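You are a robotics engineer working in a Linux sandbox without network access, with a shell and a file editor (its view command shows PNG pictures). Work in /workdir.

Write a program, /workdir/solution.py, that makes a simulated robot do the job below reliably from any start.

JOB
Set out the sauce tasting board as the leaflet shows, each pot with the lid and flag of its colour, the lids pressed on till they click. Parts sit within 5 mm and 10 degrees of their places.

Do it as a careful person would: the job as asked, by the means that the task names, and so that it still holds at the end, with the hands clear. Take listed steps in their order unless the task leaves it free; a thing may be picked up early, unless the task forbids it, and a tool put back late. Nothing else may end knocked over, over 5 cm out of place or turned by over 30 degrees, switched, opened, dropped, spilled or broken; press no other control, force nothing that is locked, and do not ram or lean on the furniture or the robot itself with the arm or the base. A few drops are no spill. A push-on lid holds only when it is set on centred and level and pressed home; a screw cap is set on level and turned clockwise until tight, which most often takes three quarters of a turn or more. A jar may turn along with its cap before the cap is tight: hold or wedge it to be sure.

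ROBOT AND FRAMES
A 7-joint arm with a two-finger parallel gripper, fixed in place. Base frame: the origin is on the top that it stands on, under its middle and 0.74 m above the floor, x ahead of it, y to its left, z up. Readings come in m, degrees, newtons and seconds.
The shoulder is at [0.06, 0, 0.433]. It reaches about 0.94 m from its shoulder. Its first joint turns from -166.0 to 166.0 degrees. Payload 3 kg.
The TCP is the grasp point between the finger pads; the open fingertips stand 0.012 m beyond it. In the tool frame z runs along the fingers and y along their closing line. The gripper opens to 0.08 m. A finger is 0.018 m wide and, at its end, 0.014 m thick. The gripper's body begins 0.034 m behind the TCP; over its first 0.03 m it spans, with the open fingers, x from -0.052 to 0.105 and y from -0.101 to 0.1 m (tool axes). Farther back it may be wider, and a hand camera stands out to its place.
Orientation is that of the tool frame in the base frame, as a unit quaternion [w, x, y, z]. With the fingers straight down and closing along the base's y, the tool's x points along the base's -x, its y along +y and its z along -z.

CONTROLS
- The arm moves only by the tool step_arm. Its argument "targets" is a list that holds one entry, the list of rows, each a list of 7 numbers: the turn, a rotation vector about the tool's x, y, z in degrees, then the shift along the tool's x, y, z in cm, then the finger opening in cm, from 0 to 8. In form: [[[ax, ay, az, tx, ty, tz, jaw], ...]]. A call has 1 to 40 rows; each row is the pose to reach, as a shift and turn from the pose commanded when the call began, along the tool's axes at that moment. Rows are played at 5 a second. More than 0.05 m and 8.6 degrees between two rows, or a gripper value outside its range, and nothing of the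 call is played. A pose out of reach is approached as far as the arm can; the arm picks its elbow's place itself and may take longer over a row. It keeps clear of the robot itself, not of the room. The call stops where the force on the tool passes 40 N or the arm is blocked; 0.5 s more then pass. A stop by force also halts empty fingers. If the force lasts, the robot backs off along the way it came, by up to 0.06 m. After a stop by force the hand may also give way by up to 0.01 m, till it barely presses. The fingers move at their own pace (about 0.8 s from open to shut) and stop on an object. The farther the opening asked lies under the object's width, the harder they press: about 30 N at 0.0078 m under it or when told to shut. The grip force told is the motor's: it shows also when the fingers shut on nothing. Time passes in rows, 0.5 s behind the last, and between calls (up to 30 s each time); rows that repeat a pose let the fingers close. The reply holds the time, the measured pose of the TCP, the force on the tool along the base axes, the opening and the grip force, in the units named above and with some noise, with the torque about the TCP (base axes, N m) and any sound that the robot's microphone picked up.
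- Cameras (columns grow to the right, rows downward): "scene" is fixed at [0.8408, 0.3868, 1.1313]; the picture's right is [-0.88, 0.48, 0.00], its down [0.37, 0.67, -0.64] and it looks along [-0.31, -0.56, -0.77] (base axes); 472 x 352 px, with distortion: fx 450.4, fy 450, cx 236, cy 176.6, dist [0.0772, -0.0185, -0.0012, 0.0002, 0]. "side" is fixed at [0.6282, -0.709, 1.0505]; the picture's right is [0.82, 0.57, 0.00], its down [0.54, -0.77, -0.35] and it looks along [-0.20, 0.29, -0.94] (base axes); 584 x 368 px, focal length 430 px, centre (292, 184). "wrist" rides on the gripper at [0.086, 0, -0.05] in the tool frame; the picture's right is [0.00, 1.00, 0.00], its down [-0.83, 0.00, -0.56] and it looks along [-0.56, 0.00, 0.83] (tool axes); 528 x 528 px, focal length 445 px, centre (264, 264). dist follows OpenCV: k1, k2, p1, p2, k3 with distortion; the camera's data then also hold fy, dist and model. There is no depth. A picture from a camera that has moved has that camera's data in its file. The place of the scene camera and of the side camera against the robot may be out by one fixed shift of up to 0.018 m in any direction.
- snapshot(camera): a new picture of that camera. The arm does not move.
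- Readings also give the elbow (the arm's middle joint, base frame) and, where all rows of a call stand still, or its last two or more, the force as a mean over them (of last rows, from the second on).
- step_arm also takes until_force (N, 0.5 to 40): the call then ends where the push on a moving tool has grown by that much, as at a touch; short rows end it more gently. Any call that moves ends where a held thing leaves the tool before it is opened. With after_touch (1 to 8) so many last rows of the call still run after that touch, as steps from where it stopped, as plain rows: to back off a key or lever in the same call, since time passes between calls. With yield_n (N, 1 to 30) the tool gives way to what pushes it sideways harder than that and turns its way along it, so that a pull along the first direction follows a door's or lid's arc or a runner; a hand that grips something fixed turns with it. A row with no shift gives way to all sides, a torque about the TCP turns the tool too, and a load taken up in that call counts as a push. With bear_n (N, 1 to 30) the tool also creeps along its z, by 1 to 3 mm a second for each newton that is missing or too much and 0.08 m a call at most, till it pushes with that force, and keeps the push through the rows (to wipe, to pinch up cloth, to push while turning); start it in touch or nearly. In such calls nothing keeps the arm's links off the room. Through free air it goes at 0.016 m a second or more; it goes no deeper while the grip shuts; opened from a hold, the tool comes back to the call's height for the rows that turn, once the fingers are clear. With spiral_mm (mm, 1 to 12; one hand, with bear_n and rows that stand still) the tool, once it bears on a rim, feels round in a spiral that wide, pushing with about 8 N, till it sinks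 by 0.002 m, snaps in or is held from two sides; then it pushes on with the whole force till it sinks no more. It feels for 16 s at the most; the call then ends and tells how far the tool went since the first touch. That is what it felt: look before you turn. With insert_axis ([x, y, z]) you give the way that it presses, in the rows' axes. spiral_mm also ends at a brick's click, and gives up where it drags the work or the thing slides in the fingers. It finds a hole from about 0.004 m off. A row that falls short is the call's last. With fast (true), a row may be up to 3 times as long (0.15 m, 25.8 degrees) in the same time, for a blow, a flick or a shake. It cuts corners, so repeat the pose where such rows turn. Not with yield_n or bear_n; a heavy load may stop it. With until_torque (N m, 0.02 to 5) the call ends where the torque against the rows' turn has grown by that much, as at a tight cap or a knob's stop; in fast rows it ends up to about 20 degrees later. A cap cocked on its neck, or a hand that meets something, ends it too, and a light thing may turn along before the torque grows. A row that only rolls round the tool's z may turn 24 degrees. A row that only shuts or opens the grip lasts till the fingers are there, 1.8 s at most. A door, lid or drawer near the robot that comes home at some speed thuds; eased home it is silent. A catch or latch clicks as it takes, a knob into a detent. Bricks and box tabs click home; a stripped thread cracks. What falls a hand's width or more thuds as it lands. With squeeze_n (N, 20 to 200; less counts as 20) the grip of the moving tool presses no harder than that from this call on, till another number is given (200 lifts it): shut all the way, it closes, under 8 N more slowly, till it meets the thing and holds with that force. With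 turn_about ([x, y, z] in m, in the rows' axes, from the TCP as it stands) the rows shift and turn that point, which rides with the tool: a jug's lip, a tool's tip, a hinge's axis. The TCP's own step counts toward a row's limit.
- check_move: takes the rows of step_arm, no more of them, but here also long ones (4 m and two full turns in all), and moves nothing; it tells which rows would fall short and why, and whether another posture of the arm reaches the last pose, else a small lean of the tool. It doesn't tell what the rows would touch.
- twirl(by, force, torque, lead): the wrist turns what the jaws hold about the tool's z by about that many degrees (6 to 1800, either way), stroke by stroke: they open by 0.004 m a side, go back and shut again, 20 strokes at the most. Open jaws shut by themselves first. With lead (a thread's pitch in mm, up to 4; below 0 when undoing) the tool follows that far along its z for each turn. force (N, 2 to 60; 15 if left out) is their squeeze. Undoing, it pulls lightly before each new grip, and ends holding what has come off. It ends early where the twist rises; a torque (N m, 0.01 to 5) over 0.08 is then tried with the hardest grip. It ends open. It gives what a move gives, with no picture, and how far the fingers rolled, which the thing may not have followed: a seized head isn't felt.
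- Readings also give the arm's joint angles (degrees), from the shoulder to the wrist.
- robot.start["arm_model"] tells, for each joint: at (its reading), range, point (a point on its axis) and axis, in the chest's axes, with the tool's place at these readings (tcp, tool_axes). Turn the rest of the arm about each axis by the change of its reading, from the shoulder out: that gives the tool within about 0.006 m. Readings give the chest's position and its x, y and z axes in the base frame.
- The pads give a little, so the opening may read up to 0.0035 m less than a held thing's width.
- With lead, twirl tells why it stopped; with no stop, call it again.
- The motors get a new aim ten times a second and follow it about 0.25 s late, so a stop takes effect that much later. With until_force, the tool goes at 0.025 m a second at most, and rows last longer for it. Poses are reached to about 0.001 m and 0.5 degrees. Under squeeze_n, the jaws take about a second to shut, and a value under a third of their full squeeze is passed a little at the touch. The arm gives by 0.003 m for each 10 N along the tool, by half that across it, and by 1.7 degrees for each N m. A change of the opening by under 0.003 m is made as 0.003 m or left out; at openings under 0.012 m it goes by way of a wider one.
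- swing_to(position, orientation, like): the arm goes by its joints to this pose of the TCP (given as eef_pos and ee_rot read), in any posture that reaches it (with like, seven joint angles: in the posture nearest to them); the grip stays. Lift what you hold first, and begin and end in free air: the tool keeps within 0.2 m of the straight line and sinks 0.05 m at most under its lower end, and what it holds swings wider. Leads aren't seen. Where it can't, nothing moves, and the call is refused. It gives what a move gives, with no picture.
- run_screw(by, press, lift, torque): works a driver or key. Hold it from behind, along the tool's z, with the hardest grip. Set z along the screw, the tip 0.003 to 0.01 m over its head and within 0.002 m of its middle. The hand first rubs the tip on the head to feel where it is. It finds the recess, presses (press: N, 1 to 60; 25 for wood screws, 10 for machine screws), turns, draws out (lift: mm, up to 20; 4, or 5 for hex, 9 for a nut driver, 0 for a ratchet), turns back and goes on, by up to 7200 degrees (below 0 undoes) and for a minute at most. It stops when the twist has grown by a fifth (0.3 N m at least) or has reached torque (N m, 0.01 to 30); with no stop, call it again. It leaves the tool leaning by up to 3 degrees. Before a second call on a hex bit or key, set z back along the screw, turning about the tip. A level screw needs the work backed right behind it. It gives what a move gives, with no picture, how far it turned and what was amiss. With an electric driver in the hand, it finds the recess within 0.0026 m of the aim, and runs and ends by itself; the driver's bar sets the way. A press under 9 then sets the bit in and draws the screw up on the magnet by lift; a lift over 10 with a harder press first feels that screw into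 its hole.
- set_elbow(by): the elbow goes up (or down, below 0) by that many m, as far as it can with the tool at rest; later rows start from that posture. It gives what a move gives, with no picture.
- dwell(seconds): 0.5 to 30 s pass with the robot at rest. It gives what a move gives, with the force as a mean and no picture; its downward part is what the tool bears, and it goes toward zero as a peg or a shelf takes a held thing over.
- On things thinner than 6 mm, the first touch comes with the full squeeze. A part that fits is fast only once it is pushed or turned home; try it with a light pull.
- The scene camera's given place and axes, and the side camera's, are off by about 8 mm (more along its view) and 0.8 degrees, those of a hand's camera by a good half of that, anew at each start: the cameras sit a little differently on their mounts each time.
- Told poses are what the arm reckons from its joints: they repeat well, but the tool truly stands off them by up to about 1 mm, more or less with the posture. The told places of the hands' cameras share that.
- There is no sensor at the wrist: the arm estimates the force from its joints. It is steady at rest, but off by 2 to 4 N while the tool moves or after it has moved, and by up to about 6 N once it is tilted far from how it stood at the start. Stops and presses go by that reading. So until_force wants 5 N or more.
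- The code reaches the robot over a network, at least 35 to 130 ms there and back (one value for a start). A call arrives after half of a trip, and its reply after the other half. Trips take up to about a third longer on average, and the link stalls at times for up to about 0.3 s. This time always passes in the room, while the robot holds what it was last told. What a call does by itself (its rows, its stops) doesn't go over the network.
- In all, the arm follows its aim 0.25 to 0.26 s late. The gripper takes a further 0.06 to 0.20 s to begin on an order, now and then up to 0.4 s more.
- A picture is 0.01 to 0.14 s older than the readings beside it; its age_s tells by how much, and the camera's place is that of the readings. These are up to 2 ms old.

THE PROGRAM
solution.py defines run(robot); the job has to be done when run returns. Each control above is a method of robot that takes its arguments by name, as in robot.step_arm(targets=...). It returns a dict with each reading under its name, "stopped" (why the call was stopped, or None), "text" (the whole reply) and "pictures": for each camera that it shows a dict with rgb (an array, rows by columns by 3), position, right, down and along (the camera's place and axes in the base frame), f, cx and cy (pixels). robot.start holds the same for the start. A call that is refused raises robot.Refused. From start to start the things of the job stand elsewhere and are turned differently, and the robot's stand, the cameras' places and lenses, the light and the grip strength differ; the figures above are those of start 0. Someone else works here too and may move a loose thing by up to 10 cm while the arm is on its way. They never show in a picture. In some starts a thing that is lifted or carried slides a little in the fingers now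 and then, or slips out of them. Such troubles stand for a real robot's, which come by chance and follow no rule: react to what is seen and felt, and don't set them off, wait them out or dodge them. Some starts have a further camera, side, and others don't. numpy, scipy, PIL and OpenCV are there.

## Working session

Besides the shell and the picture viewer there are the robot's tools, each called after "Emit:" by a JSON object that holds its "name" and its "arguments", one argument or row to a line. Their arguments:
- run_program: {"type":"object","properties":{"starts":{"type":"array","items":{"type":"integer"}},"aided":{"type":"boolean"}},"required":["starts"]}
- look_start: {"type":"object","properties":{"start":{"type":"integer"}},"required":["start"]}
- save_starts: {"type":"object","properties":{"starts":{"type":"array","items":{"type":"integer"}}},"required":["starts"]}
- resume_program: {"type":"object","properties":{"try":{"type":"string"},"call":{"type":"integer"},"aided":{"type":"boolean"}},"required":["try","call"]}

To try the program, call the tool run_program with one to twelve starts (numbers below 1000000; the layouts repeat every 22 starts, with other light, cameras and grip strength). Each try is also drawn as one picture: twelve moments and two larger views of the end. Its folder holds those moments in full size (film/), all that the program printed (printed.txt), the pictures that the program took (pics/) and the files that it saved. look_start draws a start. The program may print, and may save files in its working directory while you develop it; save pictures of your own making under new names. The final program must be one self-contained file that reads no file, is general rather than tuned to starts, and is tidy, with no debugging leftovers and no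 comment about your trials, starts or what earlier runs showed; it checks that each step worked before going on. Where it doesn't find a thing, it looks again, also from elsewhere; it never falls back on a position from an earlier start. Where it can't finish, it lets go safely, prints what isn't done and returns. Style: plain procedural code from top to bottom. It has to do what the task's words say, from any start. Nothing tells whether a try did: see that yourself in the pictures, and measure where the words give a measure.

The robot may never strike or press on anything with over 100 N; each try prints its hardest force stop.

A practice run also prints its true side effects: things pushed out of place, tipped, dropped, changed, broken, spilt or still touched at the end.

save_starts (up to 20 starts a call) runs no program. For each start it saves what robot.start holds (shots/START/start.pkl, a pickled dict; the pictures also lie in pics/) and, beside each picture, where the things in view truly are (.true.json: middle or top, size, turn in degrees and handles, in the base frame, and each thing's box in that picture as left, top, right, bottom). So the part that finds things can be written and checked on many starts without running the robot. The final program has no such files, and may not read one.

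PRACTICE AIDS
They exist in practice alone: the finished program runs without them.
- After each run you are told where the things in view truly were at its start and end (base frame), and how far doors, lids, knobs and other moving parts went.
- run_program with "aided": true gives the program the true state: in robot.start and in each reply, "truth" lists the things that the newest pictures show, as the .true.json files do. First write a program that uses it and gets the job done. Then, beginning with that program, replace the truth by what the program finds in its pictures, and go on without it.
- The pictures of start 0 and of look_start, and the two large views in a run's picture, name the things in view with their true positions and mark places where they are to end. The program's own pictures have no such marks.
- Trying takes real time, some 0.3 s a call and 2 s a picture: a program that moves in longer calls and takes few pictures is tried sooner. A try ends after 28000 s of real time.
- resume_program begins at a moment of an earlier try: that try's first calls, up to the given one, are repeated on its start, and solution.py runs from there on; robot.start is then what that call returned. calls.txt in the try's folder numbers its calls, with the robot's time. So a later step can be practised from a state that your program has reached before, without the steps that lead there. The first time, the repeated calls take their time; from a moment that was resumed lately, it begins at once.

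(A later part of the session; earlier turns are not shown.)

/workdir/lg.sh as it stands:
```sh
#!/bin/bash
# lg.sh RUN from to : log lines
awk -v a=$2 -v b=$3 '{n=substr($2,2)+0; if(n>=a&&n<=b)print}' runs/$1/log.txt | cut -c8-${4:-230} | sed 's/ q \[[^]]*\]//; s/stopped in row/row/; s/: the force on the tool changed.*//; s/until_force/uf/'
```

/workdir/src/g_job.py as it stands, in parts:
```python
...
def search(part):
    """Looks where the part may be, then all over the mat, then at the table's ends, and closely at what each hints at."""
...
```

```bash
cd /workdir && ./lg.sh 028_start50 296 425 170 | head -150
```

```text
#296  confirm black_handle+ 0.23 at [274 -205 58] tilt 0 err [-1.6 0.5 -0.2] ttilt 0 moved [-0.6 -0.5 -0.4] inplace 
#296 == PLAN black_handle- final cost 8.9 lean 33,34 
#298   . step_ 7  [262.1 -17.1 125.1] F [2 -1 0] w26.1  
#300  confirm black_handle- 0.23 at [236 -41 46] tilt 0 err [-1.9 -0.5 -0.5] ttilt 0 moved [-1.5 -0.6 -0.0]  
#301  . step_ 15 {'uf': 9} [236.3 -40.4 75.6] F [1 -1 1] w26.1  
#302  . step_ 7 {'squeeze_n': 60} [236.3 -40.4 75.5] F [1 -1 1] w12.9  
#303  . step_ 6  [236.0 -39.6 115.6] F [2 -1 -1] w12.9  
#305    . step_ 25  [309.1 -460.8 190.1] F [2 -0 0] w12.9  
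#306    . step_ 6  [275.9 -517.0 129.8] F [2 -2 1] w12.9  
#307   see_held [0.0 0.0 0.0][0.0 0.0 -0.0] [0.29, 0.14, 0.14, 0.18, 0.16] at [276 -516 100] tilt 0 err [2.1 0.7 -0.0] ttilt 3
#307   see_board [-0.3 -0.5 0.6][0.0 0.0 -0.1] total [0.3 -0.5 1.0][0.1 -0.1 0.0] 0.67
#308   . step_ 4 {'uf': 8} [275.1 -516.8 119.9] F [2 -1 1] w12.9  
#309   see_held [0.0 0.0 0.0][0.0 0.0 -0.0] [0.29, 0.1, 0.16, 0.19, -0.02] at [275 -516 90] tilt 0 err [2.3 2.0 0.1] ttilt 3
#309   see_board [-0.1 0.3 0.2][-0.0 0.0 0.0] total [0.2 -0.3 1.1][0.1 -0.0 0.0] 0.67
#310   . step_ 23 {'uf': 6} [275.4 -517.4 102.2] F [-0 -0 2] w12.9 STOP row 12
#310   peck -0.0
#311   . step_ 6 {'uf': 8} [275.3 -516.3 122.0] F [1 -0 -2] w12.9  
#312   see_held [0.0 0.0 0.0][0.0 0.0 -0.0] [0.25, 0.09, 0.29, 0.21, -0.03] at [276 -516 92] tilt 0 err [1.5 1.3 0.2] ttilt 3
#312   see_board [-0.0 -0.0 0.1][-0.0 0.0 0.0] total [0.1 -0.3 1.2][0.1 -0.0 0.0] 0.67
#313   . step_ 23 {'uf': 6} [274.9 -517.0 102.5] F [1 -1 1] w12.9 STOP row 13
#313   peck -0.3
#314   . step_ 6 {'uf': 8} [274.9 -516.2 122.6] F [1 -1 -1] w12.9  
#315   see_held [0.0 0.0 0.0][0.0 0.0 -0.0] [0.27, 0.29, 0.15, 0.24, 0.23] at [275 -516 93] tilt 0 err [2.1 1.4 0.8] ttilt 3
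#315   see_board [-0.2 0.0 0.2][0.0 0.0 0.0] total [-0.1 -0.2 1.5][0.1 -0.0 0.0] 0.67
#315  !insert black_handle- pecks 3 
#315  !put_aside x
#316   . step_ 6  [274.7 -516.0 152.4] F [1 -1 -1] w12.9  
#318    . step_ 8  [209.5 -620.4 105.2] F [2 -2 -0] w12.9  
#319   see_held [0.6 0.0 -0.9][1.0 -0.9 -0.5] [0.36, 0.21, 0.35, 0.23, -0.05] at [209 -621 76] tilt 2 err [1.2 1.2 0.9] ttilt 4
#320   . step_ 24 {'uf': 6} [210.9 -620.6 76.1] F [1 -1 2] w12.9 STOP row 12
#320   !lose black_handle-
#321   . step_ 7  [210.2 -620.1 75.9] F [2 -0 1] w25.8  
#322   . step_ 6  [186.5 -643.5 126.1] F [2 -1 -0] w25.8  
#324  . step_ 27  [287.6 -608.6 298.5] F [2 -2 1] w79.5  
#325  swing
#326   . step_ 2  [287.2 -608.4 299.9] F [2 -2 1] w79.5  
#327   . swing   [201.5 -592.6 308.3] F [2 -1 -1] w79.5  
#328  . step_ 3  [201.6 -592.6 308.2] F [2 -1 -1] w79.5  
#331  . step_ 15  [143.1 -657.0 298.9] F [3 -2 1] w79.5  
#332 see_board [0.3 0.0 -1.5][0.0 -0.0 -0.0] total [0.3 -0.2 -0.0][0.1 -0.1 0.0] 0.88
#332  . fit yellow_lid 1 0.18 at [318 -467 63] tilt 1 err [0.8 -0.2 0.6] ttilt 0
#332  . fit green_cup 1 0.28 at [226 -431 67] tilt 1 err [0.2 0.7 0.5] ttilt 0
#332  . fit yellow_flag 1 0.17 at [270 -468 63] tilt 0 err [1.0 0.0 1.0] ttilt 0
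#332  . fit black_handle- 1 0.23 at [208 -623 45] tilt 0 err [0.2 0.1 -1.0] ttilt 0
#332 find_parts 3 lost: []
#332 == PLAN black_handle- final cost 1.7 lean 6,6 
#334   . step_ 10  [208.6 -629.9 133.2] F [1 0 2] w26.4  
#336  confirm black_handle- 0.25 at [208 -623 46] tilt 0 err [0.1 -0.1 -0.5] ttilt 0 moved [-0.1 0.0 0.0]  
#337  . step_ 15 {'uf': 9} [209.2 -623.6 74.1] F [2 -1 1] w26.4  
#338  . step_ 7 {'squeeze_n': 60} [209.1 -623.5 74.0] F [3 -1 1] w12.9  
#339  . step_ 6  [208.7 -623.7 112.7] F [2 0 0] w0.0 !STOP row 5: the held thing left the tool; the commanded pose is now the 
#339  !lose black_handle-
#340  . step_ 7  [208.7 -623.6 112.4] F [2 -0 0] w12.9  
#341  . step_ 7  [208.3 -629.4 172.5] F [2 -0 -0] w12.9  
#343  . step_ 24  [279.3 -614.0 298.9] F [-0 -1 1] w79.8  
#344  . step_ 3  [284.9 -612.3 298.6] F [1 -1 1] w79.8  
#347  . step_ 15  [198.7 -595.3 308.4] F [2 -1 -1] w79.8  
#350  . step_ 15  [141.7 -660.5 298.9] F [2 -2 0] w79.8  
#351 see_board [-0.2 0.1 0.1][0.0 -0.0 -0.0] total [0.0 -0.1 0.1][0.1 -0.1 -0.0] 0.88
#351  . fit yellow_lid 1 0.18 at [318 -467 63] tilt 1 err [0.5 -0.1 0.7] ttilt 0
#351  . fit yellow_flag 1 0.15 at [270 -468 63] tilt 0 err [0.7 0.2 1.1] ttilt 0
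#351  . fit black_handle- 1 -0.55 at [207 -590 -13] tilt 2 err [-2.6 29.6 -28.5] ttilt 87
#351  . fit black_handle- 1 -0.55 at [154 -414 -34] tilt 1 err [-56.3 206.2 -50.2] ttilt 87
#351  . fit black_handle- 1 -0.53 at [225 -460 57] tilt 3 err [14.5 159.9 40.5] ttilt 87
#351  . fit black_handle- 1 -0.53 at [175 -594 50] tilt 4 err [-34.6 25.7 33.9] ttilt 87
#351  . fit black_handle- 1 -0.55 at [190 -581 69] tilt 5 err [-19.6 39.2 53.3] ttilt 87
#351  . fit black_handle- 1 -0.55 at [259 -547 41] tilt 5 err [49.2 73.5 24.6] ttilt 87
#351  . fit black_handle- 894 0.14 at [208 -619 11] tilt 82 err [-2.5 0.5 -4.8] ttilt 87
#351 find_parts 3 lost: []
#351 == PLAN black_handle- PARK cost 21.2 lean 30,30 
#353   . step_ 16  [242.9 -584.6 81.9] F [2 -1 2] w21.0  
#355  confirm black_handle- -0.02 at [208 -620 17] tilt 87 err [-1.7 -0.2 1.0] ttilt 87 moved [1.0 -0.5 0.1]  
#356  . step_ 14 {'uf': 9} [247.3 -615.7 31.9] F [1 -0 3] w21.0  
#357  . step_ 12 {'uf': 5} [247.8 -615.8 25.9] F [2 -1 4] w21.0 STOP row 9
#358  . step_ 7 {'squeeze_n': 60} [247.9 -615.8 25.9] F [2 -2 4] w6.9  
#359  . step_ 6  [247.7 -616.8 65.9] F [1 -2 1] w6.9  
#361   . step_ 24  [460.3 -186.3 65.3] F [1 -2 0] w6.9  
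#362  see_held [-0.4 -0.0 0.0][0.2 -0.1 0.1] [0.34, 0.21, 0.2, 0.2, 0.2] at [439 -153 56] tilt 90 err [-0.3 -0.0 2.0] ttilt 90
#363  . step_ 24 {'uf': 6} [460.2 -186.9 26.5] F [0 -0 1] w6.6 STOP row 16
#364  . step_ 7  [459.3 -186.1 26.7] F [0 -0 1] w20.7  
#365  . step_ 6  [484.8 -170.1 79.0] F [1 -2 -0] w20.7  
#366  confirm black_handle- 0.01 at [435 -152 20] tilt 82 err [-2.8 0.8 4.4] ttilt 87 moved [-2.5 1.0 0.2]  
#366 == PLAN black_handle- final cost 6.4 lean 46,36 
#368   . step_ 7  [499.6 -159.4 74.9] F [-0 -3 1] w20.7  
#370  confirm black_handle- 0.03 at [437 -151 20] tilt 82 err [-0.9 2.5 4.4] ttilt 87 moved [1.9 1.7 -0.0]  
#371  . step_ 14 {'uf': 9} [464.2 -180.6 36.2] F [-0 0 -0] w20.7  
#372  . step_ 12 {'uf': 5} [464.1 -180.7 27.5] F [-1 -1 1] w20.7  
#373  . step_ 7 {'squeeze_n': 60} [464.1 -180.7 27.5] F [-1 -1 1] w6.6  
#374  . step_ 6  [464.0 -180.2 67.3] F [1 -2 -0] w6.6  
#376    . step_ 21  [315.7 -520.0 112.0] F [0 -0 -1] w6.6  
#377   see_held [-1.3 -0.1 -0.2][0.6 -0.6 0.1] [0.56, -0.08, 0.27, -0.14, -0.17] at [276 -515 103] tilt 1 err [-0.0 -3.7 1.8] ttilt 5
#377   see_board [0.3 0.3 0.6][-0.0 0.0 0.1] total [0.2 0.2 0.7][0.1 -0.0 0.1] 0.71
#378   . step_ 3 {'uf': 8} [315.9 -521.4 111.8] F [0 0 -1] w6.6  
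#379   see_held [-0.3 0.1 0.4][0.0 -0.2 -0.3] [0.44, 0.31, 0.33, 0.22, 0.17] at [276 -516 103] tilt 0 err [-0.0 -3.2 1.8] ttilt 6
#379   see_board [-0.1 -0.2 -0.0][-0.0 0.0 -0.0] total [0.1 -0.1 0.6][0.1 -0.0 0.0] 0.74
#380   . step_ 28 {'uf': 6} [315.9 -522.3 78.6] F [2 -0 -0] w6.6 STOP row 20
#380   peck 2.1
#381   . step_ 9 {'uf': 8} [315.4 -521.3 109.8] F [1 -0 -4] w6.6  
#382   see_held [-3.9 0.3 3.9][-0.1 0.4 0.0] [0.49, 0.52, -0.11, 0.28, -0.13] at [275 -510 100] tilt 1 err [0.1 1.7 -0.0] ttilt 8
#382   see_board [0.2 0.1 0.1][-0.0 0.0 -0.0] total [0.3 0.1 0.7][0.1 -0.0 0.0] 0.71
#383   . step_ 28 {'uf': 6} [315.5 -525.7 81.4] F [1 -0 0] w6.6 STOP row 17
#383   peck 0.3
#384   . step_ 9 {'uf': 8} [315.9 -527.4 112.4] F [0 -1 -2] w6.6  
#385   see_held [0.3 -0.0 -0.5][0.0 0.2 0.1] [0.49, 0.12, 0.19, 0.1, 0.16] at [276 -517 103] tilt 0 err [-0.4 1.8 -0.2] ttilt 7
#385   see_board [-0.2 -0.1 0.0][-0.0 0.0 0.0] total [0.1 -0.0 0.7][0.0 -0.0 0.1] 0.74
#386   . step_ 29 {'uf': 6} [315.2 -528.0 81.8] F [0 -1 2] w6.6 STOP row 18
#386   peck -0.3
#387   . step_ 8 {'uf': 8} [316.1 -527.1 111.5] F [1 -1 -2] w6.6  
#388   see_held [0.3 -0.0 -0.5][0.1 0.2 0.2] [0.55, 0.19, 0.14, -0.08, -0.11] at [276 -517 102] tilt 0 err [-0.2 0.8 0.3] ttilt 7
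#388   see_board [0.1 -0.0 0.1][-0.0 0.0 -0.0] total [0.2 -0.1 0.7][0.0 -0.0 0.0] 0.74
#389   . step_ 29 {'uf': 6} [315.8 -525.3 81.4] F [-0 0 0] w6.6 STOP row 19
#389   peck -0.0
#390   . step_ 8 {'uf': 8} [315.3 -525.2 111.1] F [1 -1 -2] w6.6  
#391   see_held [0.3 -0.1 -0.4][0.3 0.2 0.4] [0.54, 0.19, 0.22, -0.1, -0.13] at [275 -515 102] tilt 0 err [0.3 0.6 1.0] ttilt 7
#391   see_board [-0.3 -0.0 -0.1][-0.0 0.0 -0.0] total [-0.0 -0.1 0.6][0.0 -0.0 0.0] 0.73
#392   . step_ 29 {'uf': 6} [314.2 -525.2 81.2] F [1 -1 1] w6.6 STOP row 18
#392   peck -0.1
#393   . step_ 8 {'uf': 8} [314.9 -525.8 111.2] F [0 0 -3] w6.6  
#394   see_held [0.1 -0.0 -0.1][0.2 0.1 0.1] [0.55, 0.26, -0.13, -0.15, 0.17] at [275 -516 102] tilt 0 err [-0.1 0.6 1.0] ttilt 7
#394   see_board [0.2 -0.2 0.0][-0.0 0.0 -0.0] total [0.2 -0.3 0.6][-0.0 -0.0 0.0] 0.73
#395   . step_ 29 {'uf': 6} [316.5 -525.8 81.3] F [-0 1 0] w6.6 STOP row 18
#395   peck -0.3
#396   . step_ 8 {'uf': 8} [314.8 -524.7 111.3] F [1 -0 -2] w6.6  
#397   see_held [0.1 0.0 -0.2][-0.1 0.1 -0.0] [0.53, 0.47, 0.52, -0.09, -0.1] at [275 -516 102] tilt 0 err [0.7 0.3 1.3] ttilt 7
#397   see_board [0.0 0.1 0.0][-0.0 0.0 0.0] total [0.1 -0.2 0.5][-0.0 -0.0 0.0] 0.74
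#398   . step_ 29 {'uf': 6} [315.2 -527.7 81.7] F [2 -0 -0] w6.6 STOP row 18
#398   peck -0.7
#399   . step_ 8 {'uf': 8} [315.0 -524.9 110.4] F [0 -1 -3] w6.6  
#400   see_held [0.0 -0.0 -0.2][-0.0 0.1 0.1] [0.54, 0.51, 0.51, -0.13, 0.15] at [275 -516 102] tilt 0 err [-0.1 -0.0 1.6] ttilt 7
#400   see_board [-0.1 0.0 -0.1][-0.0 0.0 -0.0] total [0.1 -0.2 0.5][-0.0 -0.0 0.0] 0.75
#401   . step_ 29 {'uf': 6} [316.4 -521.9 77.7] F [2 0 -0] w6.6 STOP row 20
#401   peck 3.1
#402   . step_ 9 {'uf': 8} [313.3 -525.5 110.4] F [0 -1 -2] w6.6  
#403   see_held [-0.0 0.3 -0.0][-0.8 0.0 -0.7] [0.52, 0.13, 0.45, -0.15, -0.13] at [273 -517 102] tilt 0 err [-0.3 -1.3 0.8] ttilt 8
#403   see_board [0.1 -0.0 0.1][-0.0 0.0 -0.0] total [0.2 -0.2 0.5][-0.0 0.0 0.0] 0.75
#404   . step_ 28 {'uf': 6} [313.3 -527.4 81.5] F [1 -1 1] w6.6 STOP row 17
#404   peck -0.7
#405   . step_ 8 {'uf': 8} [314.7 -524.6 110.7] F [-0 -1 -3] w6.6  
#406   see_held [0.0 -0.0 -0.1][-0.1 0.0 0.3] [0.49, 0.23, 0.31, -0.09, -0.09] at [274 -515 102] tilt 0 err [0.5 -1.3 1.1] ttilt 7
#406   see_board [-0.1 -0.1 0.1][-0.0 0.0 0.0] total [0.1 -0.3 0.6][-0.0 0.0 0.0] 0.72
#407   . step_ 29 {'uf': 6} [316.2 -523.2 79.6] F [-0 -0 1] w6.6 STOP row 18
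#407   peck 1.2
#408   . step_ 9 {'uf': 8} [316.0 -525.3 111.0] F [1 -1 -1] w6.6  
#409   see_held [-3.6 1.4 4.2][5.3 0.7 6.7] [0.44, 0.24, 0.47, -0.1, -0.12] at [276 -505 101] tilt 1 err [0.0 9.7 -1.2] ttilt 7
#409   see_board [-0.0 -0.0 -0.2][-0.0 -0.0 0.0] total [-0.0 -0.3 0.4][-0.1 0.0 0.1] 0.73
#410   . step_ 29 {'uf': 6} [319.5 -532.1 81.8] F [1 -0 1] w6.6 STOP row 19
#410   peck 0.0
#411   . step_ 9 {'uf': 8} [317.2 -529.5 111.3] F [2 -0 -1] w6.6  
#412   see_held [0.1 0.1 -0.3][-0.2 0.2 -0.3] [0.43, -0.07, -0.08, -0.04, 0.16] at [274 -516 102] tilt 0 err [-1.5 9.7 -0.4] ttilt 6
#412   see_board [-0.2 0.0 -0.0][0.0 0.0 -0.0] total [-0.2 -0.3 0.4][-0.0 0.0 0.1] 0.78
```

```bash
cd /workdir && cat src/g_job.py
```

```text
# ---------------------------------------------------------------- picking and putting

# Newtons with which each kind of part is gripped, and pushed home.
SQUEEZE = {"pot": 30, "lid": 40, "cup": 30, "flag": 40, "handle": 60}
PUSH = {"pot": 10, "lid": 27, "cup": 10, "flag": 12, "handle": 14}
# Fingers shut only this far under a lid's width let it pivot between them.
PINCH = 0.0023
# Where the tries at a place aim, in strides along the tool's x and y.
ASIDE = ((0, 0), (0, 0), (1, 0), (-1, 0), (0, 1), (0, -1), (2, 0), (-2, 0), (1, 1), (-1, -1), (1, -1), (-1, 1), (0, 2), (0, -2))


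def let_go(opening):
    """Opens the fingers where they are and draws them back."""
    S.held, S.aim = None, S.tool
    set_jaw(opening)
    move(S.aim @ shift(z=-0.06 if postures([S.aim @ shift(z=-0.06)])[1][0] < np.inf else -0.03), 0.015)


def reach_for(plan):
    """Brings the open hand before the part, in a posture from which the arm can carry it all the way."""
    grasp, put, S.jaw = plan.part.pose @ plan.grip, plan.target @ plan.grip, plan.way.opening
    before = grasp @ shift(z=-0.06)
    if travel(before) and can_follow([grasp, *across(raised(grasp, 0.16), raised(put, 0.16)), put]):
        return True
    swing(before)
    return travel(before)


def way_off(part):
    """Rows that lift the held part. From the table's front edge they bring it in over the mat, low if there is room."""
    inward = 0.13 - apply(inv(S.station), heart(part.kind, part.pose))[0]
    points, solids = np.vstack([hand(S.width), apply(inv(S.grip), FILLING[part.kind])]), obstacles()[2:]
    low = shift(z=max(0.005, MAT_TOP + 0.005 - apply(part.pose, FILLING[part.kind])[:, 2].min())) @ S.aim

    def slid(*steps):
        return [low] + [shift(*S.station[:3, :3] @ step) @ low for step in steps]

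    def clear(path, room):
        return gaps(swept(points, in_rows(path, 0.012)), solids).min() > room

    def rows(path):
        return [row for start, end in zip([S.aim] + path, path) if apart(start, end) > 0
                for row in in_rows([start, end], min(0.025, 0.004 + apart(start, end) / 6)) + [end]]

    if part.kind in ROUND and inward < -0.065:
        first = next((x for x in np.arange(inward, 0, 0.005) if clear(slid((x, 0, 0)), 0.005)), 0)
        detours = product(np.arange(-12, 13) * 0.02, np.arange(0, 0.13, 0.012))
        for y, z in sorted(detours, key=lambda detour: (detour[1] + 0.01) * (abs(detour[0]) + 0.2)):
            for x in np.linspace(first, 0.004, 4):
                path = slid((x, 0, 0), (x, 0, z), (x, y, z), (inward, y, z), (inward, y, max(z, 0.035)))
                if clear(path[-2:], 0.012) and clear(path[1:], 0.004) and postures(path)[1].max() < 4 and can_follow(path):
                    return rows(path)
    return rows([shift(z=0.04) @ S.aim])


def pick(plan):
    """Takes the part up. False if it was not there or did not stay firmly in the fingers."""
    part = plan.part
    if not reach_for(plan) or not confirm(part) or plan.put is (insert if part.upside_down else turn_over):
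        return False
    grasp = part.pose @ plan.grip
    if not feel([grasp @ shift(z=-0.04), shift(z=0.003 * plan.way.flat) @ grasp], 0.005, 9, 0.004):
        lose(part)
        let_go(plan.way.opening)
        return False
    if plan.way.flat:
        move(shift(z=-0.009) @ S.aim, 0.001, until_force=5)
    set_jaw(plan.way.width - PINCH if plan.put is turn_over else 0, squeeze_n=SQUEEZE[part.kind])
    if not plan.way.width / 2 < S.reply["width"] < plan.way.width + 0.007:
        lose(part)
        return False
    S.held, S.width = part, S.reply["width"]
    S.grip = plan.grip @ shift(*(inv(grasp) @ S.tool)[:3, 3] * [1, 0, 1])
    play(way_off(part))
    if S.held and part.kind in ROUND and S.reply["width"] < S.width - 0.0015 and S.aim[2, 3] < grasp[2, 3] + 0.06:
        feel([shift(z=-0.06) @ S.aim], 0.005, 6, 0.04)
        lose(part)
    return S.held is part


def follow_board(pose):
    """Notes the board's pose, if it was seen; what is set out on it goes along."""
    if pose is not None:
        for part in list(filter(in_place, S.parts)):
            part.pose = pose @ inv(S.board) @ part.pose
        S.board = pose
    return pose is not None


def find_board_again():
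    """Looks for a board that has been moved, first from above, then closely. True if it was found."""
    before = S.board
    follow_board(spot_board(before[:3, 3], rotvec(before)[2] + np.arange(-60, 61))[1])
    return follow_board(see_board(views_around(S.board[:3, 3]), S.board)) or not follow_board(before)


def line_up():
    """Fits the held part and the board to a new picture, and tells for each whether it showed."""
    view = snap()
    return see_held(view), follow_board(see_board([view], S.board @ S.held.place))


def insert(plan):
    """Lines the held part up with its place by eye and lowers it in. True once it has sunk all the way.

    Where it lands on the rim it tries again: a lid or flag by feeling round, the others a little aside.
    """
    part, place = plan.part, inv(S.board) @ plan.target
    depth = POT_RIM - LID_SEAT if part.kind == "lid" else BOARD_TOP - WELL_FLOOR
    hover = 0.007 if part.kind in ROUND else 0.02 if (plan.target @ plan.grip)[2, 0] > -0.4 else 0.03
    stride = {"pot": 0.002, "cup": 0.002, "handle": 0.0013}.get(part.kind, 0.0007)

    def over(height):
        return shift(z=depth + height) @ S.board @ place @ S.grip

    def sunk():
        return over(0)[2, 3] - S.tool[2, 3]

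    if not travel(over(0.03)) or not (line_up()[1] or find_board_again() and S.held and travel(over(0.03))):
        return False
    S.clicked = False
    for attempt, steps in enumerate(ASIDE):
        if feel([over(hover)], 0.005, 8, 0.003) and S.held:
            if not all(line_up()) and attempt > 1:
                return False
            aside = shift(*unit(S.tool[:2, :2].T).T @ steps * stride)
            feel([aside @ over(0.005), aside @ over(-depth - 0.008)], 0.002, 6, depth + 0.011)
            S.dbg = _log('peck', round(sunk() * 1000, 1))
            if S.held and sunk() < 0.004 and attempt > 1 and part.kind in ("lid", "flag"):
                play([S.aim] * 3, bear_n=10, spiral_mm=3.5, insert_axis=(-S.aim[2, :3]).tolist())
                S.aim = S.tool
                S.dbg = _log('spiral', round(sunk() * 1000, 1))
            if sunk() > depth + 0.0065:
                return False
            if S.held and sunk() > 0.004 and (part.kind == "lid" or sunk() < depth - 0.001):
                move(shift(z=sunk() - depth - 0.0005 * PUSH[part.kind]) @ S.aim, 0.002, until_force=PUSH[part.kind])
                S.dbg = _log('push', round(sunk() * 1000, 1))
        part.pressed = part.pressed or S.clicked
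        if not S.held or S.clicked or sunk() > 0.8 * depth:
            return S.held is part
        if sunk() < -0.002 or part.kind == "flag" and abs(sunk()) > 0.0015:
            correct_height(sunk())
    return False


def press_lid(lid):
    """Presses with shut fingers on the middle of a lid that lies on its pot."""
    way = SimpleNamespace(pose=shift(z=0.028) @ DOWN, opening=0, fine=False, flat=False)
    for _, _, spin in holds(lid, lid.pose, [way]):
        S.jaw, S.clicked = 0, False
        if travel(lid.pose @ spin @ way.pose @ shift(z=-0.03)):
            feel([S.aim @ shift(z=0.055)], 0.003, PUSH["lid"] + 3, 0.025)
            lid.pressed = S.clicked
            let_go(0.015)
            confirm(lid)


def set_down(plan):
    """Lowers the held part until it touches. True if it is still held then."""
    if not travel(shift(z=0.03) @ plan.target @ S.grip):
        return False
    if not plan.way.blind:
        see_held(snap())
    feel([shift(z=height) @ plan.target @ S.grip for height in (0.015, -0.035)], 0.003, 6, 0.04)
    return S.held is plan.part


def turn_over(plan):
    """Stands the held lid on its edge and lowers it on to its other side. True if it is still held then."""
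    path = [plan.target @ pose for pose in tipping(plan.way)]
    if (travel(shift(z=0.03) @ path[0]) and feel([shift(z=0.008) @ path[0], path[0]], 0.002, 6, 0.006)
            and play(in_rows([S.aim] + path[1:], 0.002))):
        feel([shift(z=-0.02) @ S.aim], 0.002, 5, 0.02)
    return S.held is plan.part


def put_aside():
    """Stands the held part on a free spot of the mat and lets go of it."""
    part = S.held
    way = SimpleNamespace(pose=S.grip, opening=S.width + 0.013, cost=0, blind=0, fine=False, flat=False)
    plan = cheapest(plan_transfer(part, [(0, way, np.eye(4))], shift(*spot)) for spot in free_spots(part))
    move(shift(z=0.03) @ S.aim, 0.01)
    if S.held and not (plan and set_down(plan)) and S.held:
        feel([shift(z=-S.aim[2, 3]) @ S.aim], 0.005, 6, 0.07)
    lose(part)
    let_go(S.reply["width"] + 0.013)


def carry_out(plan):
    """Moves the part as planned and checks it. Grips that failed are noted, so that others are preferred next time."""
    part, tools = plan.part, [plan.part.pose @ plan.grip, plan.target @ plan.grip]
    if pick(plan) and plan.put(plan):
        believe(part, S.board @ part.place if plan.put is insert else plan.target)
        let_go(plan.way.opening)
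        if confirm(part) and plan.put is insert and not in_place(part):
            lose(part)
        if in_place(part) and not done(part):
            press_lid(part)
    elif S.held:
        S.failed += tools
        part.misfits += 1
        put_aside()
    else:
        S.failed += tools[:1]
        if S.jaw < plan.way.width:
            let_go(S.reply["width"] + 0.013)


# ---------------------------------------------------------------- the job

def find_station():
    """Finds the board, then from several sides the camera's true seat, the leaflet and the parts."""
    fixed = [picture for name, picture in S.robot.start["pictures"].items() if name != "wrist"]
    aims = [picture["position"] - picture["along"] * picture["position"][2] / picture["along"][2] for picture in fixed]
    for centre in aims + [apply(turn(z=bearing), [0.45, 0, 0]) for bearing in (-60, -20, 20, 60)]:
        match, pose = spot_board(centre, range(0, 360, 2))
        if match > 0.45:
            S.board = S.station = pose
            views = survey_views()
            if calibrate(views):
                S.station = shift(z=-S.board[2, 3]) @ S.board
                S.grey = mat_grey(views)
                S.beside = [solid(S.station, *TRAY), solid(S.station, *TRAY_FOOD), leaflet_solid(views)]
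                find_parts(views)
                return True
            S.lens = LENS
    return False


def look_over(views):
    """Brings the board's pose and those of the parts up to date with the pictures."""
    if views:
        follow_board(see_board(views, S.board))
        find_parts(views)


def follow_hints(part):
    for hint in part.hints:
        if part.pose is None:
            look_over(views_around(hint))


def search(part):
    """Looks where the part may be, then all over the mat, then at the table's ends, and closely at what each hints at."""
    follow_hints(part)
    for take_views in (survey_views, outer_views):
        if part.pose is None:
            look_over(take_views())
            follow_hints(part)


def done(part):
    return in_place(part) and (part.kind != "lid" or part.pressed)


def do_step(kind):
    """Sets out all parts of a kind, the easiest first. True if all of them are done."""
    parts = [part for part in S.parts if part.kind == kind]
    for _ in range(10 + len(parts)):
        for part in parts:
            search(part)
        todo = [part for part in parts if part.pose is not None and not done(part) and part.misfits < 5
                and (kind != "lid" or in_place(partner(part, "pot")))]
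        plan = (cheapest(plan_move(part, False) for part in todo) or cheapest(plan_move(part, True) for part in todo)
                or next(filter(None, map(plan_swap, todo)), None) or cheapest(map(plan_clearing, todo)))
        if not plan:
            break
        carry_out(plan)
    return all(map(done, parts))


def set_out():
    """Takes the steps in their order, each only after the one before, then looks everything over and mends what is amiss."""
    for part in S.parts:
        search(part)
    for _ in range(3):
        all(map(do_step, ("pot", "lid", "flag", "cup", "handle")))
        look_over(survey_views())
        if all(map(done, S.parts)):
            return


def run(robot):
    S.robot, S.parts, S.held, S.jaw, S.clicked, S.failed = robot, kit(), None, 0.08, False, []
    S.lens, S.board, S.station, S.beside = LENS, np.eye(4), np.eye(4), []
    take_reading(robot.start)
    S.aim, rest = S.tool, raised(S.tool, 0.4)
    try:
        move(rest, 0.04)
        if find_station():
            set_out()
            travel(rest)
        else:
            print("The board was not found.")
    except robot.Refused as refusal:
        print(f"A move was refused: {refusal}")
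        if S.held:
            put_aside()
    left = [f"{part.colour} {part.kind}" for part in S.parts if not done(part)]
    print("Not done: " + ", ".join(left) if left else "The board is set out.")
```

```bash
cd /workdir && grep -n "def see_held" -A48 src/d_parts.py src/c_see.py | cut -d- -f2- | cut -c1-150; cat src/z_dev.py | head -120
```

```text
src/d_parts.py:249:def see_held(view):
250-    """Fits how the held part sits in the fingers, in which it may have slid, swung or rolled. False if nothing fits."""
251-    part, tool = S.held, view.tool
252-    pose, model = tool @ inv(S.grip), part_model(part.kind)
253-    ray = unit(heart(part.kind, pose) - eye(view))
254-    pivot = tool @ turn(y=np.degrees(np.arctan2(S.grip[2, 0], S.grip[2, 2])))
255-    by_leg = abs(S.grip[0, 1]) > 0.7 and part.kind == "handle"
256-    rolls_about = UP if by_leg else np.array([part.kind in ("handle", "lid"), 0, 0])
257-    slides = grid(-0.012, 0.012, -0.001, 0.001, 0, 0, 0.001) @ np.array([np.cross(ray, tool[:3, 1]), tool[:3, 1], ray])
258-    slack, fits = [1.5, 0.7, 1.5, *3 * rolls_about + [0.7, 1.5, 0.3]], []
259-    mask_all_before(part, pose[:3, 3], [view])
260-
261-    def try_from(start):
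262-        fitted = settle(model, [view], start, pivot, slack)
263-        change, match = inv(tool) @ fitted @ S.grip, on_edges(model, [view], fitted)
264-        fits.append((match - 4 * norm(change[:3, 3]) - min(0.15, 0.008 * norm(rotvec(change))), match, fitted))
265-
266-    try_from(pose)
267-    for swings in ([0], range(-24, 25, 3)):
268-        moved = [shift(*ray * depth) @ pivot @ turn(y=swung) @ turn(*rolls_about * roll) @ inv(pivot) @ pose
269-                 for depth in np.arange(-0.009, 0.01, 0.0015) for swung in swings
270-                 for roll in (range(-12, 13, 2) if rolls_about.any() and abs(swung) < 7 else [0])]
271-        for start in rough_poses(part, [view], moved, slides, 0.001, 2):
272-            try_from(start)
273-    merit, match, fitted = max(fits, key=first_item)
274-    S.dbg = match, [round(float(a[0]), 2) for a in fits]
275-    if merit > 0.3:
276-        S.grip = inv(fitted) @ tool
277-        if part.kind == "flag" and abs(S.grip[0, 1]) > 0.7 and tilt(pose) < 20:
278-            correct_height(pose[2, 3] - fitted[2, 3])
279-    return match > LEAST_FIT[part.kind] - 0.2
280-
281-
282-def correct_height(rise):
283-    """Moves the held part's believed foot up along the line of sight, the one way that a picture hardly tells."""
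284-    pose = S.tool @ inv(S.grip)
285-    sight = unit((S.tool @ S.lens)[:3, 3] - pose[:3, 3])
286-    S.grip = inv(shift(*(sight / sight[2] if sight[2] > 0.5 else UP) * rise) @ pose) @ S.tool
287-
288-
289-def in_place(part):
290-    if part.pose is None:
291-        return False
292-    off = inv(S.board @ part.place) @ part.pose
293-    twist = 0 if part.kind in ROUND else np.degrees(np.arcsin(min(1, abs(off[1, 0]))))
294-    middle = UP * FILLING[part.kind][:, 2].max() / 2
295-    return norm((apply(off, middle) - middle) * [1, 1, 0.75]) < 0.0045 and max(tilt(off), twist) < 9
296-
297-


# ================= development logging (not part of the final program)
import pickle, copy, traceback, time
_L = SimpleNamespace(t=0, n=0, snaps=[], truth=[], f=None, depth=0)
_NAMES={'maple':'yellow','ginger':'orange','chilli':'red','herb':'green','celery':'green','carrot':'orange','board':'black'}
_MID={'pot':.021,'lid':.006,'cup':.0452,'flag':.04,'handle':.0355}
def _log(*a):
    _L.f.write(f'{_L.t:6.1f} #{_L.n} '+' '*_L.depth+' '.join(map(str,a))+'\n'); _L.f.flush()
def _v(x,k=1000,d=1): return '['+' '.join(f'{k*a:.{d}f}' for a in x)+']'
def _nm(p): return p.colour+'_'+p.kind+(('+' if p.place[1,3]>0 else '-') if p.kind=='handle' else '')
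def _err(p,pose):
    if pose is None: return 'LOST'
    m=apply(pose,UP*_MID[p.kind]); s=f'at {_v(m,1000,0)} tilt {tilt(pose):.0f}'
    T=[t for t in _L.truth if t['name'].split()[-1]==p.kind and _NAMES.get(t['name'].split()[0],t['name'].split()[0])==p.colour and 'centre' in t]
    if not T: return s
    t=min(T,key=lambda t:norm(t['centre']-m)); return s+f" err {_v(m-t['centre'])} ttilt {t['tilt']}"
class _R:
    def __init__(s,r): s.r=r; s.start=r.start; s.Refused=r.Refused
    def __getattr__(s,name):
        def call(**k):
            _L.n+=1
            try: r=getattr(s.r,name)(**k)
            except Exception as e: _log('!!REFUSED',name,e); raise
            _L.t=r.get('t',_L.t)
            if name=='snapshot':
                _L.truth=r.get('truth',[]); p=r['pictures']['wrist']
                _L.snaps.append(dict(n=_L.n,pic={a:b for a,b in p.items() if a!='rgb'},truth=_L.truth,state=copy.deepcopy({a:b for a,b in vars(S).items() if a!='robot'})))
            elif name=='check_move':
                if 'fall short' in r['text']: _log('check:',r['text'][:300].replace('\n','|'))
            else:
                extra=[l for l in r['text'].split('\n') if 'heard' in l or 'out of reach' in l]; o={a:b for a,b in k.items() if a not in('targets','position','orientation','like')}
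                _log('.',name[:5],len(k['targets'][0]) if 'targets' in k else '',o or '',_v(r['eef_pos']),'F',_v(r['contact_force'],1,0),f"w{r['width']*1000:.1f}",'q',_v(r['joint angles'],1,0),('!' if not o else '')+'STOP '+r['stopped'][:150] if r['stopped'] else '',[e[:150] for e in extra] or '')
                if 'spiral_mm' in k: _log('   ',r['text'][:400].replace('\n','|'))
            return r
        return call
def _wrap(name,before=None,after=None):
    f=globals()[name]
    def g(*a,**k):
        c=before(*a,**k) if before else None
        _L.depth+=1
        try: r=f(*a,**k)
        finally: _L.depth-=1
        if after: after(r,c,*a,**k)
        return r
    globals()[name]=g
def _d(a,b): d=inv(a)@b; return _v(d[:3,3])+_v(rotvec(d),1)
_wrap('spot_board',None,lambda r,c,*a:_log('spot_board',round(r[0],2)))
_wrap('calibrate',None,lambda r,c,*a:_log('calibrate',r,'lens',_d(LENS,S.lens),'board',_d(np.eye(4),S.board)))
_wrap('see_board',None,lambda r,c,v,pv:_log('see_board','!NONE' if r is None else _d(pv,r@inv(S.board)@pv)+' total '+_d(S.station,r)+f' {on_edges(board_model,v,r):.2f}'))
_wrap('see_held',lambda v,*a:S.grip,lambda r,c,v,*a:_log('see_held',_d(np.eye(4),inv(S.grip)@c),S.dbg[1],_err(S.held,v.tool@inv(S.grip))))
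def _cb(p): _L.fs=-9; return p.pose
_wrap('confirm',_cb,lambda r,c,p:_log('confirm' if r else '!confirm',_nm(p),f'{S.dbg:.2f}',_err(p,p.pose),'moved '+_v(heart(p.kind,p.pose)-heart(p.kind,c)) if r else 'was '+_err(p,c),'inplace'*int(in_place(p)),'UPSIDE'*int(p.upside_down)))
_wrap('fit',None,lambda r,c,p,v,ps,re:r[1] is not None and _log('. fit',_nm(p),len(ps),f'{r[0]:.2f}',_err(p,r[1])))
_wrap('find_parts',None,lambda r,c,v:_log('find_parts',len(v),'lost:',[_nm(p) for p in S.parts if p.pose is None]))
_wrap('carry_out',lambda p:_log('== PLAN',_nm(p.part),'final' if p.put is insert else 'PARK'+'FLIP'*(p.put is turn_over),f'cost {p.cost:.1f} lean {180-tilt(p.part.pose@p.grip):.0f},{180-tilt(p.target@p.grip):.0f}','FINE'*int(p.way.fine)),None)
_wrap('insert',lambda p:len(_L.snaps),lambda r,c,p:_log('insert' if r else '!insert',_nm(p.part),'pecks',len(_L.snaps)-c-1,'click'*S.clicked))
for _n in ('lose','press_lid'): _wrap(_n,lambda p,n=_n:_log('!'+n,_nm(p)))
_wrap('swing',lambda g:_log('!swingheld x' if S.held else 'swing'))
_wrap('put_aside',lambda:_log('!put_aside x'))
_wrap('find_board_again',lambda:_log('!board_again x'))
_wrap('correct_height',lambda r:abs(r)>.001 and _log('correct_height',round(r*1000,1)))
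_wrap('travel',None,lambda r,c,g:r or _log('!travel failed'))
_run=run
def run(robot):
    _L.f=open('log.txt','w'); t0=time.time()
    try: _run(_R(robot))
    except Exception: _log('!!EXC',traceback.format_exc()); print(traceback.format_exc()[-600:])
    finally:
        _log('END',[_nm(p) for p in S.parts if not done(p)],f'real {time.time()-t0:.0f}s pics {len(_L.snaps)}')
        pickle.dump(dict(start={k:v for k,v in robot.start.items() if k!='pictures'},snaps=_L.snaps),open('snaps.pkl','wb'))
```

```bash
cd /workdir && for r in runs/021_* runs/025_* runs/027_* runs/028_*; do [ -f $r/log.txt ] && awk -v r=$r '/PLAN/{k=$5} /see_held/ && k ~ /handle/ {n++; if ($0 ~ /\[0.0 0.0 0.0\]\[-?0.0 -?0.0 -?0.0\]/) f++} END{print r, n, f+0}' $r/log.txt; done | column -c 160
```

```text
bash: column: command not found
```

```bash
cd /workdir && grep -n "LEAST_FIT" src/*.py | head; cat > t70.py <<'E'
import re,glob,collections,numpy as np
D=collections.defaultdict(list)
for f in sorted(glob.glob('runs/02[15678]_*/log.txt')):
    k=None; first=True
    for l in open(f):
        m=re.search(r'PLAN (\S+) (\S+)',l)
        if m: k=m.group(1).split('_')[1].rstrip('+-'); fin=m.group(2); n=0
        m=re.search(r'#(\d+) +see_held \S+ \S+ \S+ \S+ \S+ \[([^\]]*)\]',l)
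        if m:
            v=max(map(float,m.group(2).split(',')))
            D[k].append((v,f.split('/')[1],m.group(1),fin))
for k,v in D.items():
    a=np.array([x[0] for x in v]); print(k,len(a),np.percentile(a,[0,1,5,25,50]).round(2),(a<=.3).sum())
    print('   ',[(x[0],x[1][:3]+x[1][9:],x[2]) for x in v if x[0]<=.3][:40])
E
python3 t70.py
```

```text
src/d_parts.py:4:LEAST_FIT = {"pot": 0.46, "lid": 0.75, "cup": 0.54, "flag": 0.58, "handle": 0.55}
src/d_parts.py:100:    return on_edges(part_model(part.kind, pose), views, pose) * coloured * possible - LEAST_FIT[part.kind]
src/d_parts.py:240:    S.dbg = score - LEAST_FIT[part.kind]
src/d_parts.py:241:    if score > LEAST_FIT[part.kind] - 0.045:
src/d_parts.py:244:    elif score < LEAST_FIT[part.kind] / 2 or part.doubted is None or norm(part.doubted - centre) > 0.004:
src/d_parts.py:279:    return match > LEAST_FIT[part.kind] - 0.2
pot 325 [0.38 0.45 0.56 0.64 0.68] 0
    []
lid 374 [0.63 0.66 0.71 0.75 0.78] 0
    []
flag 322 [0.35 0.55 0.59 0.63 0.65] 0
    []
cup 162 [0.24 0.27 0.49 0.56 0.63] 3
    [(0.24, '025117', '309'), (0.29, '028212', '275'), (0.24, '028220', '350')]
handle 236 [0.22 0.29 0.36 0.56 0.65] 5
    [(0.29, '02850', '307'), (0.29, '02850', '309'), (0.29, '02850', '312'), (0.29, '02850', '315'), (0.22, '02850', '540')]
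```

```bash
cd /workdir && ls runs/028_start50/pics | head -5; ls runs/028_start50/pics | wc -l; cat t20.py | head -50
```

```text
000_scene.json
000_scene.png
000_side.json
000_side.png
000_wrist.json
412
exec(open('off.py').read())
ims=[]
for a in sys.argv[1:]:
    run,n,*nm=a.split(':'); run=run.replace('_','_start'); v=shot(run,int(n)); p=P(nm[0]) if nm else S.held; pose=v.tool@inv(S.grip) if p is S.held else p.pose
    v.rgb=v.raw.astype(np.float32); i=v.raw.copy()
    if pose is not None:
      for q in drawn(v,pose,outline(v,p.kind,pose,.003))[0]: cv2.circle(i,tuple(np.clip(q,-999,999).round().astype(int).tolist()),0,(0,255,255),-1)
    cv2.putText(i,a,(5,15),0,.5,(255,255,0)); ims.append(i)
save('a',mont(ims,min(3,len(ims))))
```

```bash
cd /workdir && python3 t20.py 028_50:307 028_50:315 028_50:540 028_50:289 2>&1 | tail -3
```

```text
                                                             ~~~~^^^^^^^^^^^^
  File "<string>", line 30, in shot
ValueError: 289 is not in list
```

View /workdir/v/a.png

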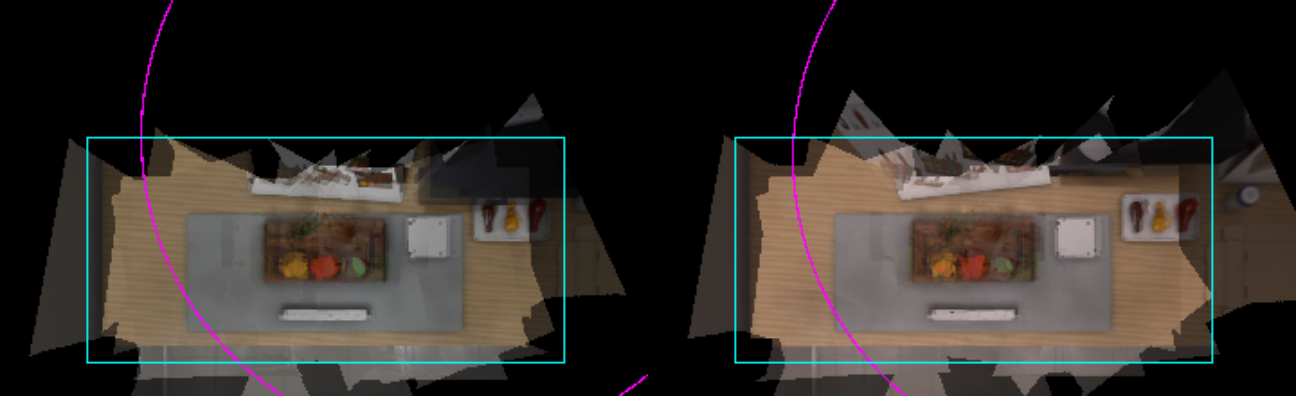

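```bash
cd /workdir && grep "see_held" runs/028_start50/log.txt | awk '{print $2}' | tr '\n' ' ' | cut -c1-400; python3 t20.py 028_50:307 028_50:315 028_50:540 2>&1 | tail -3
```

```text
#43 #45 #60 #62 #78 #80 #95 #97 #112 #114 #132 #134 #149 #151 #166 #168 #171 #187 #189 #192 #206 #208 #222 #224 #238 #240 #254 #256 #270 #272 #275 #290 #292 #307 #309 #312 #315 #319 #362 #377 #379 #382 #385 #388 #391 #394 #397 #400 #403 #406 #409 #412 #415 #418 #445 #469 #471 #474 #477 #480 #483 #486 #489 #492 #495 #498 #501 #504 #507 #510 #515 #538 #540 #546 #583 #585 #588 #591 #594 #597 #600 #60
```

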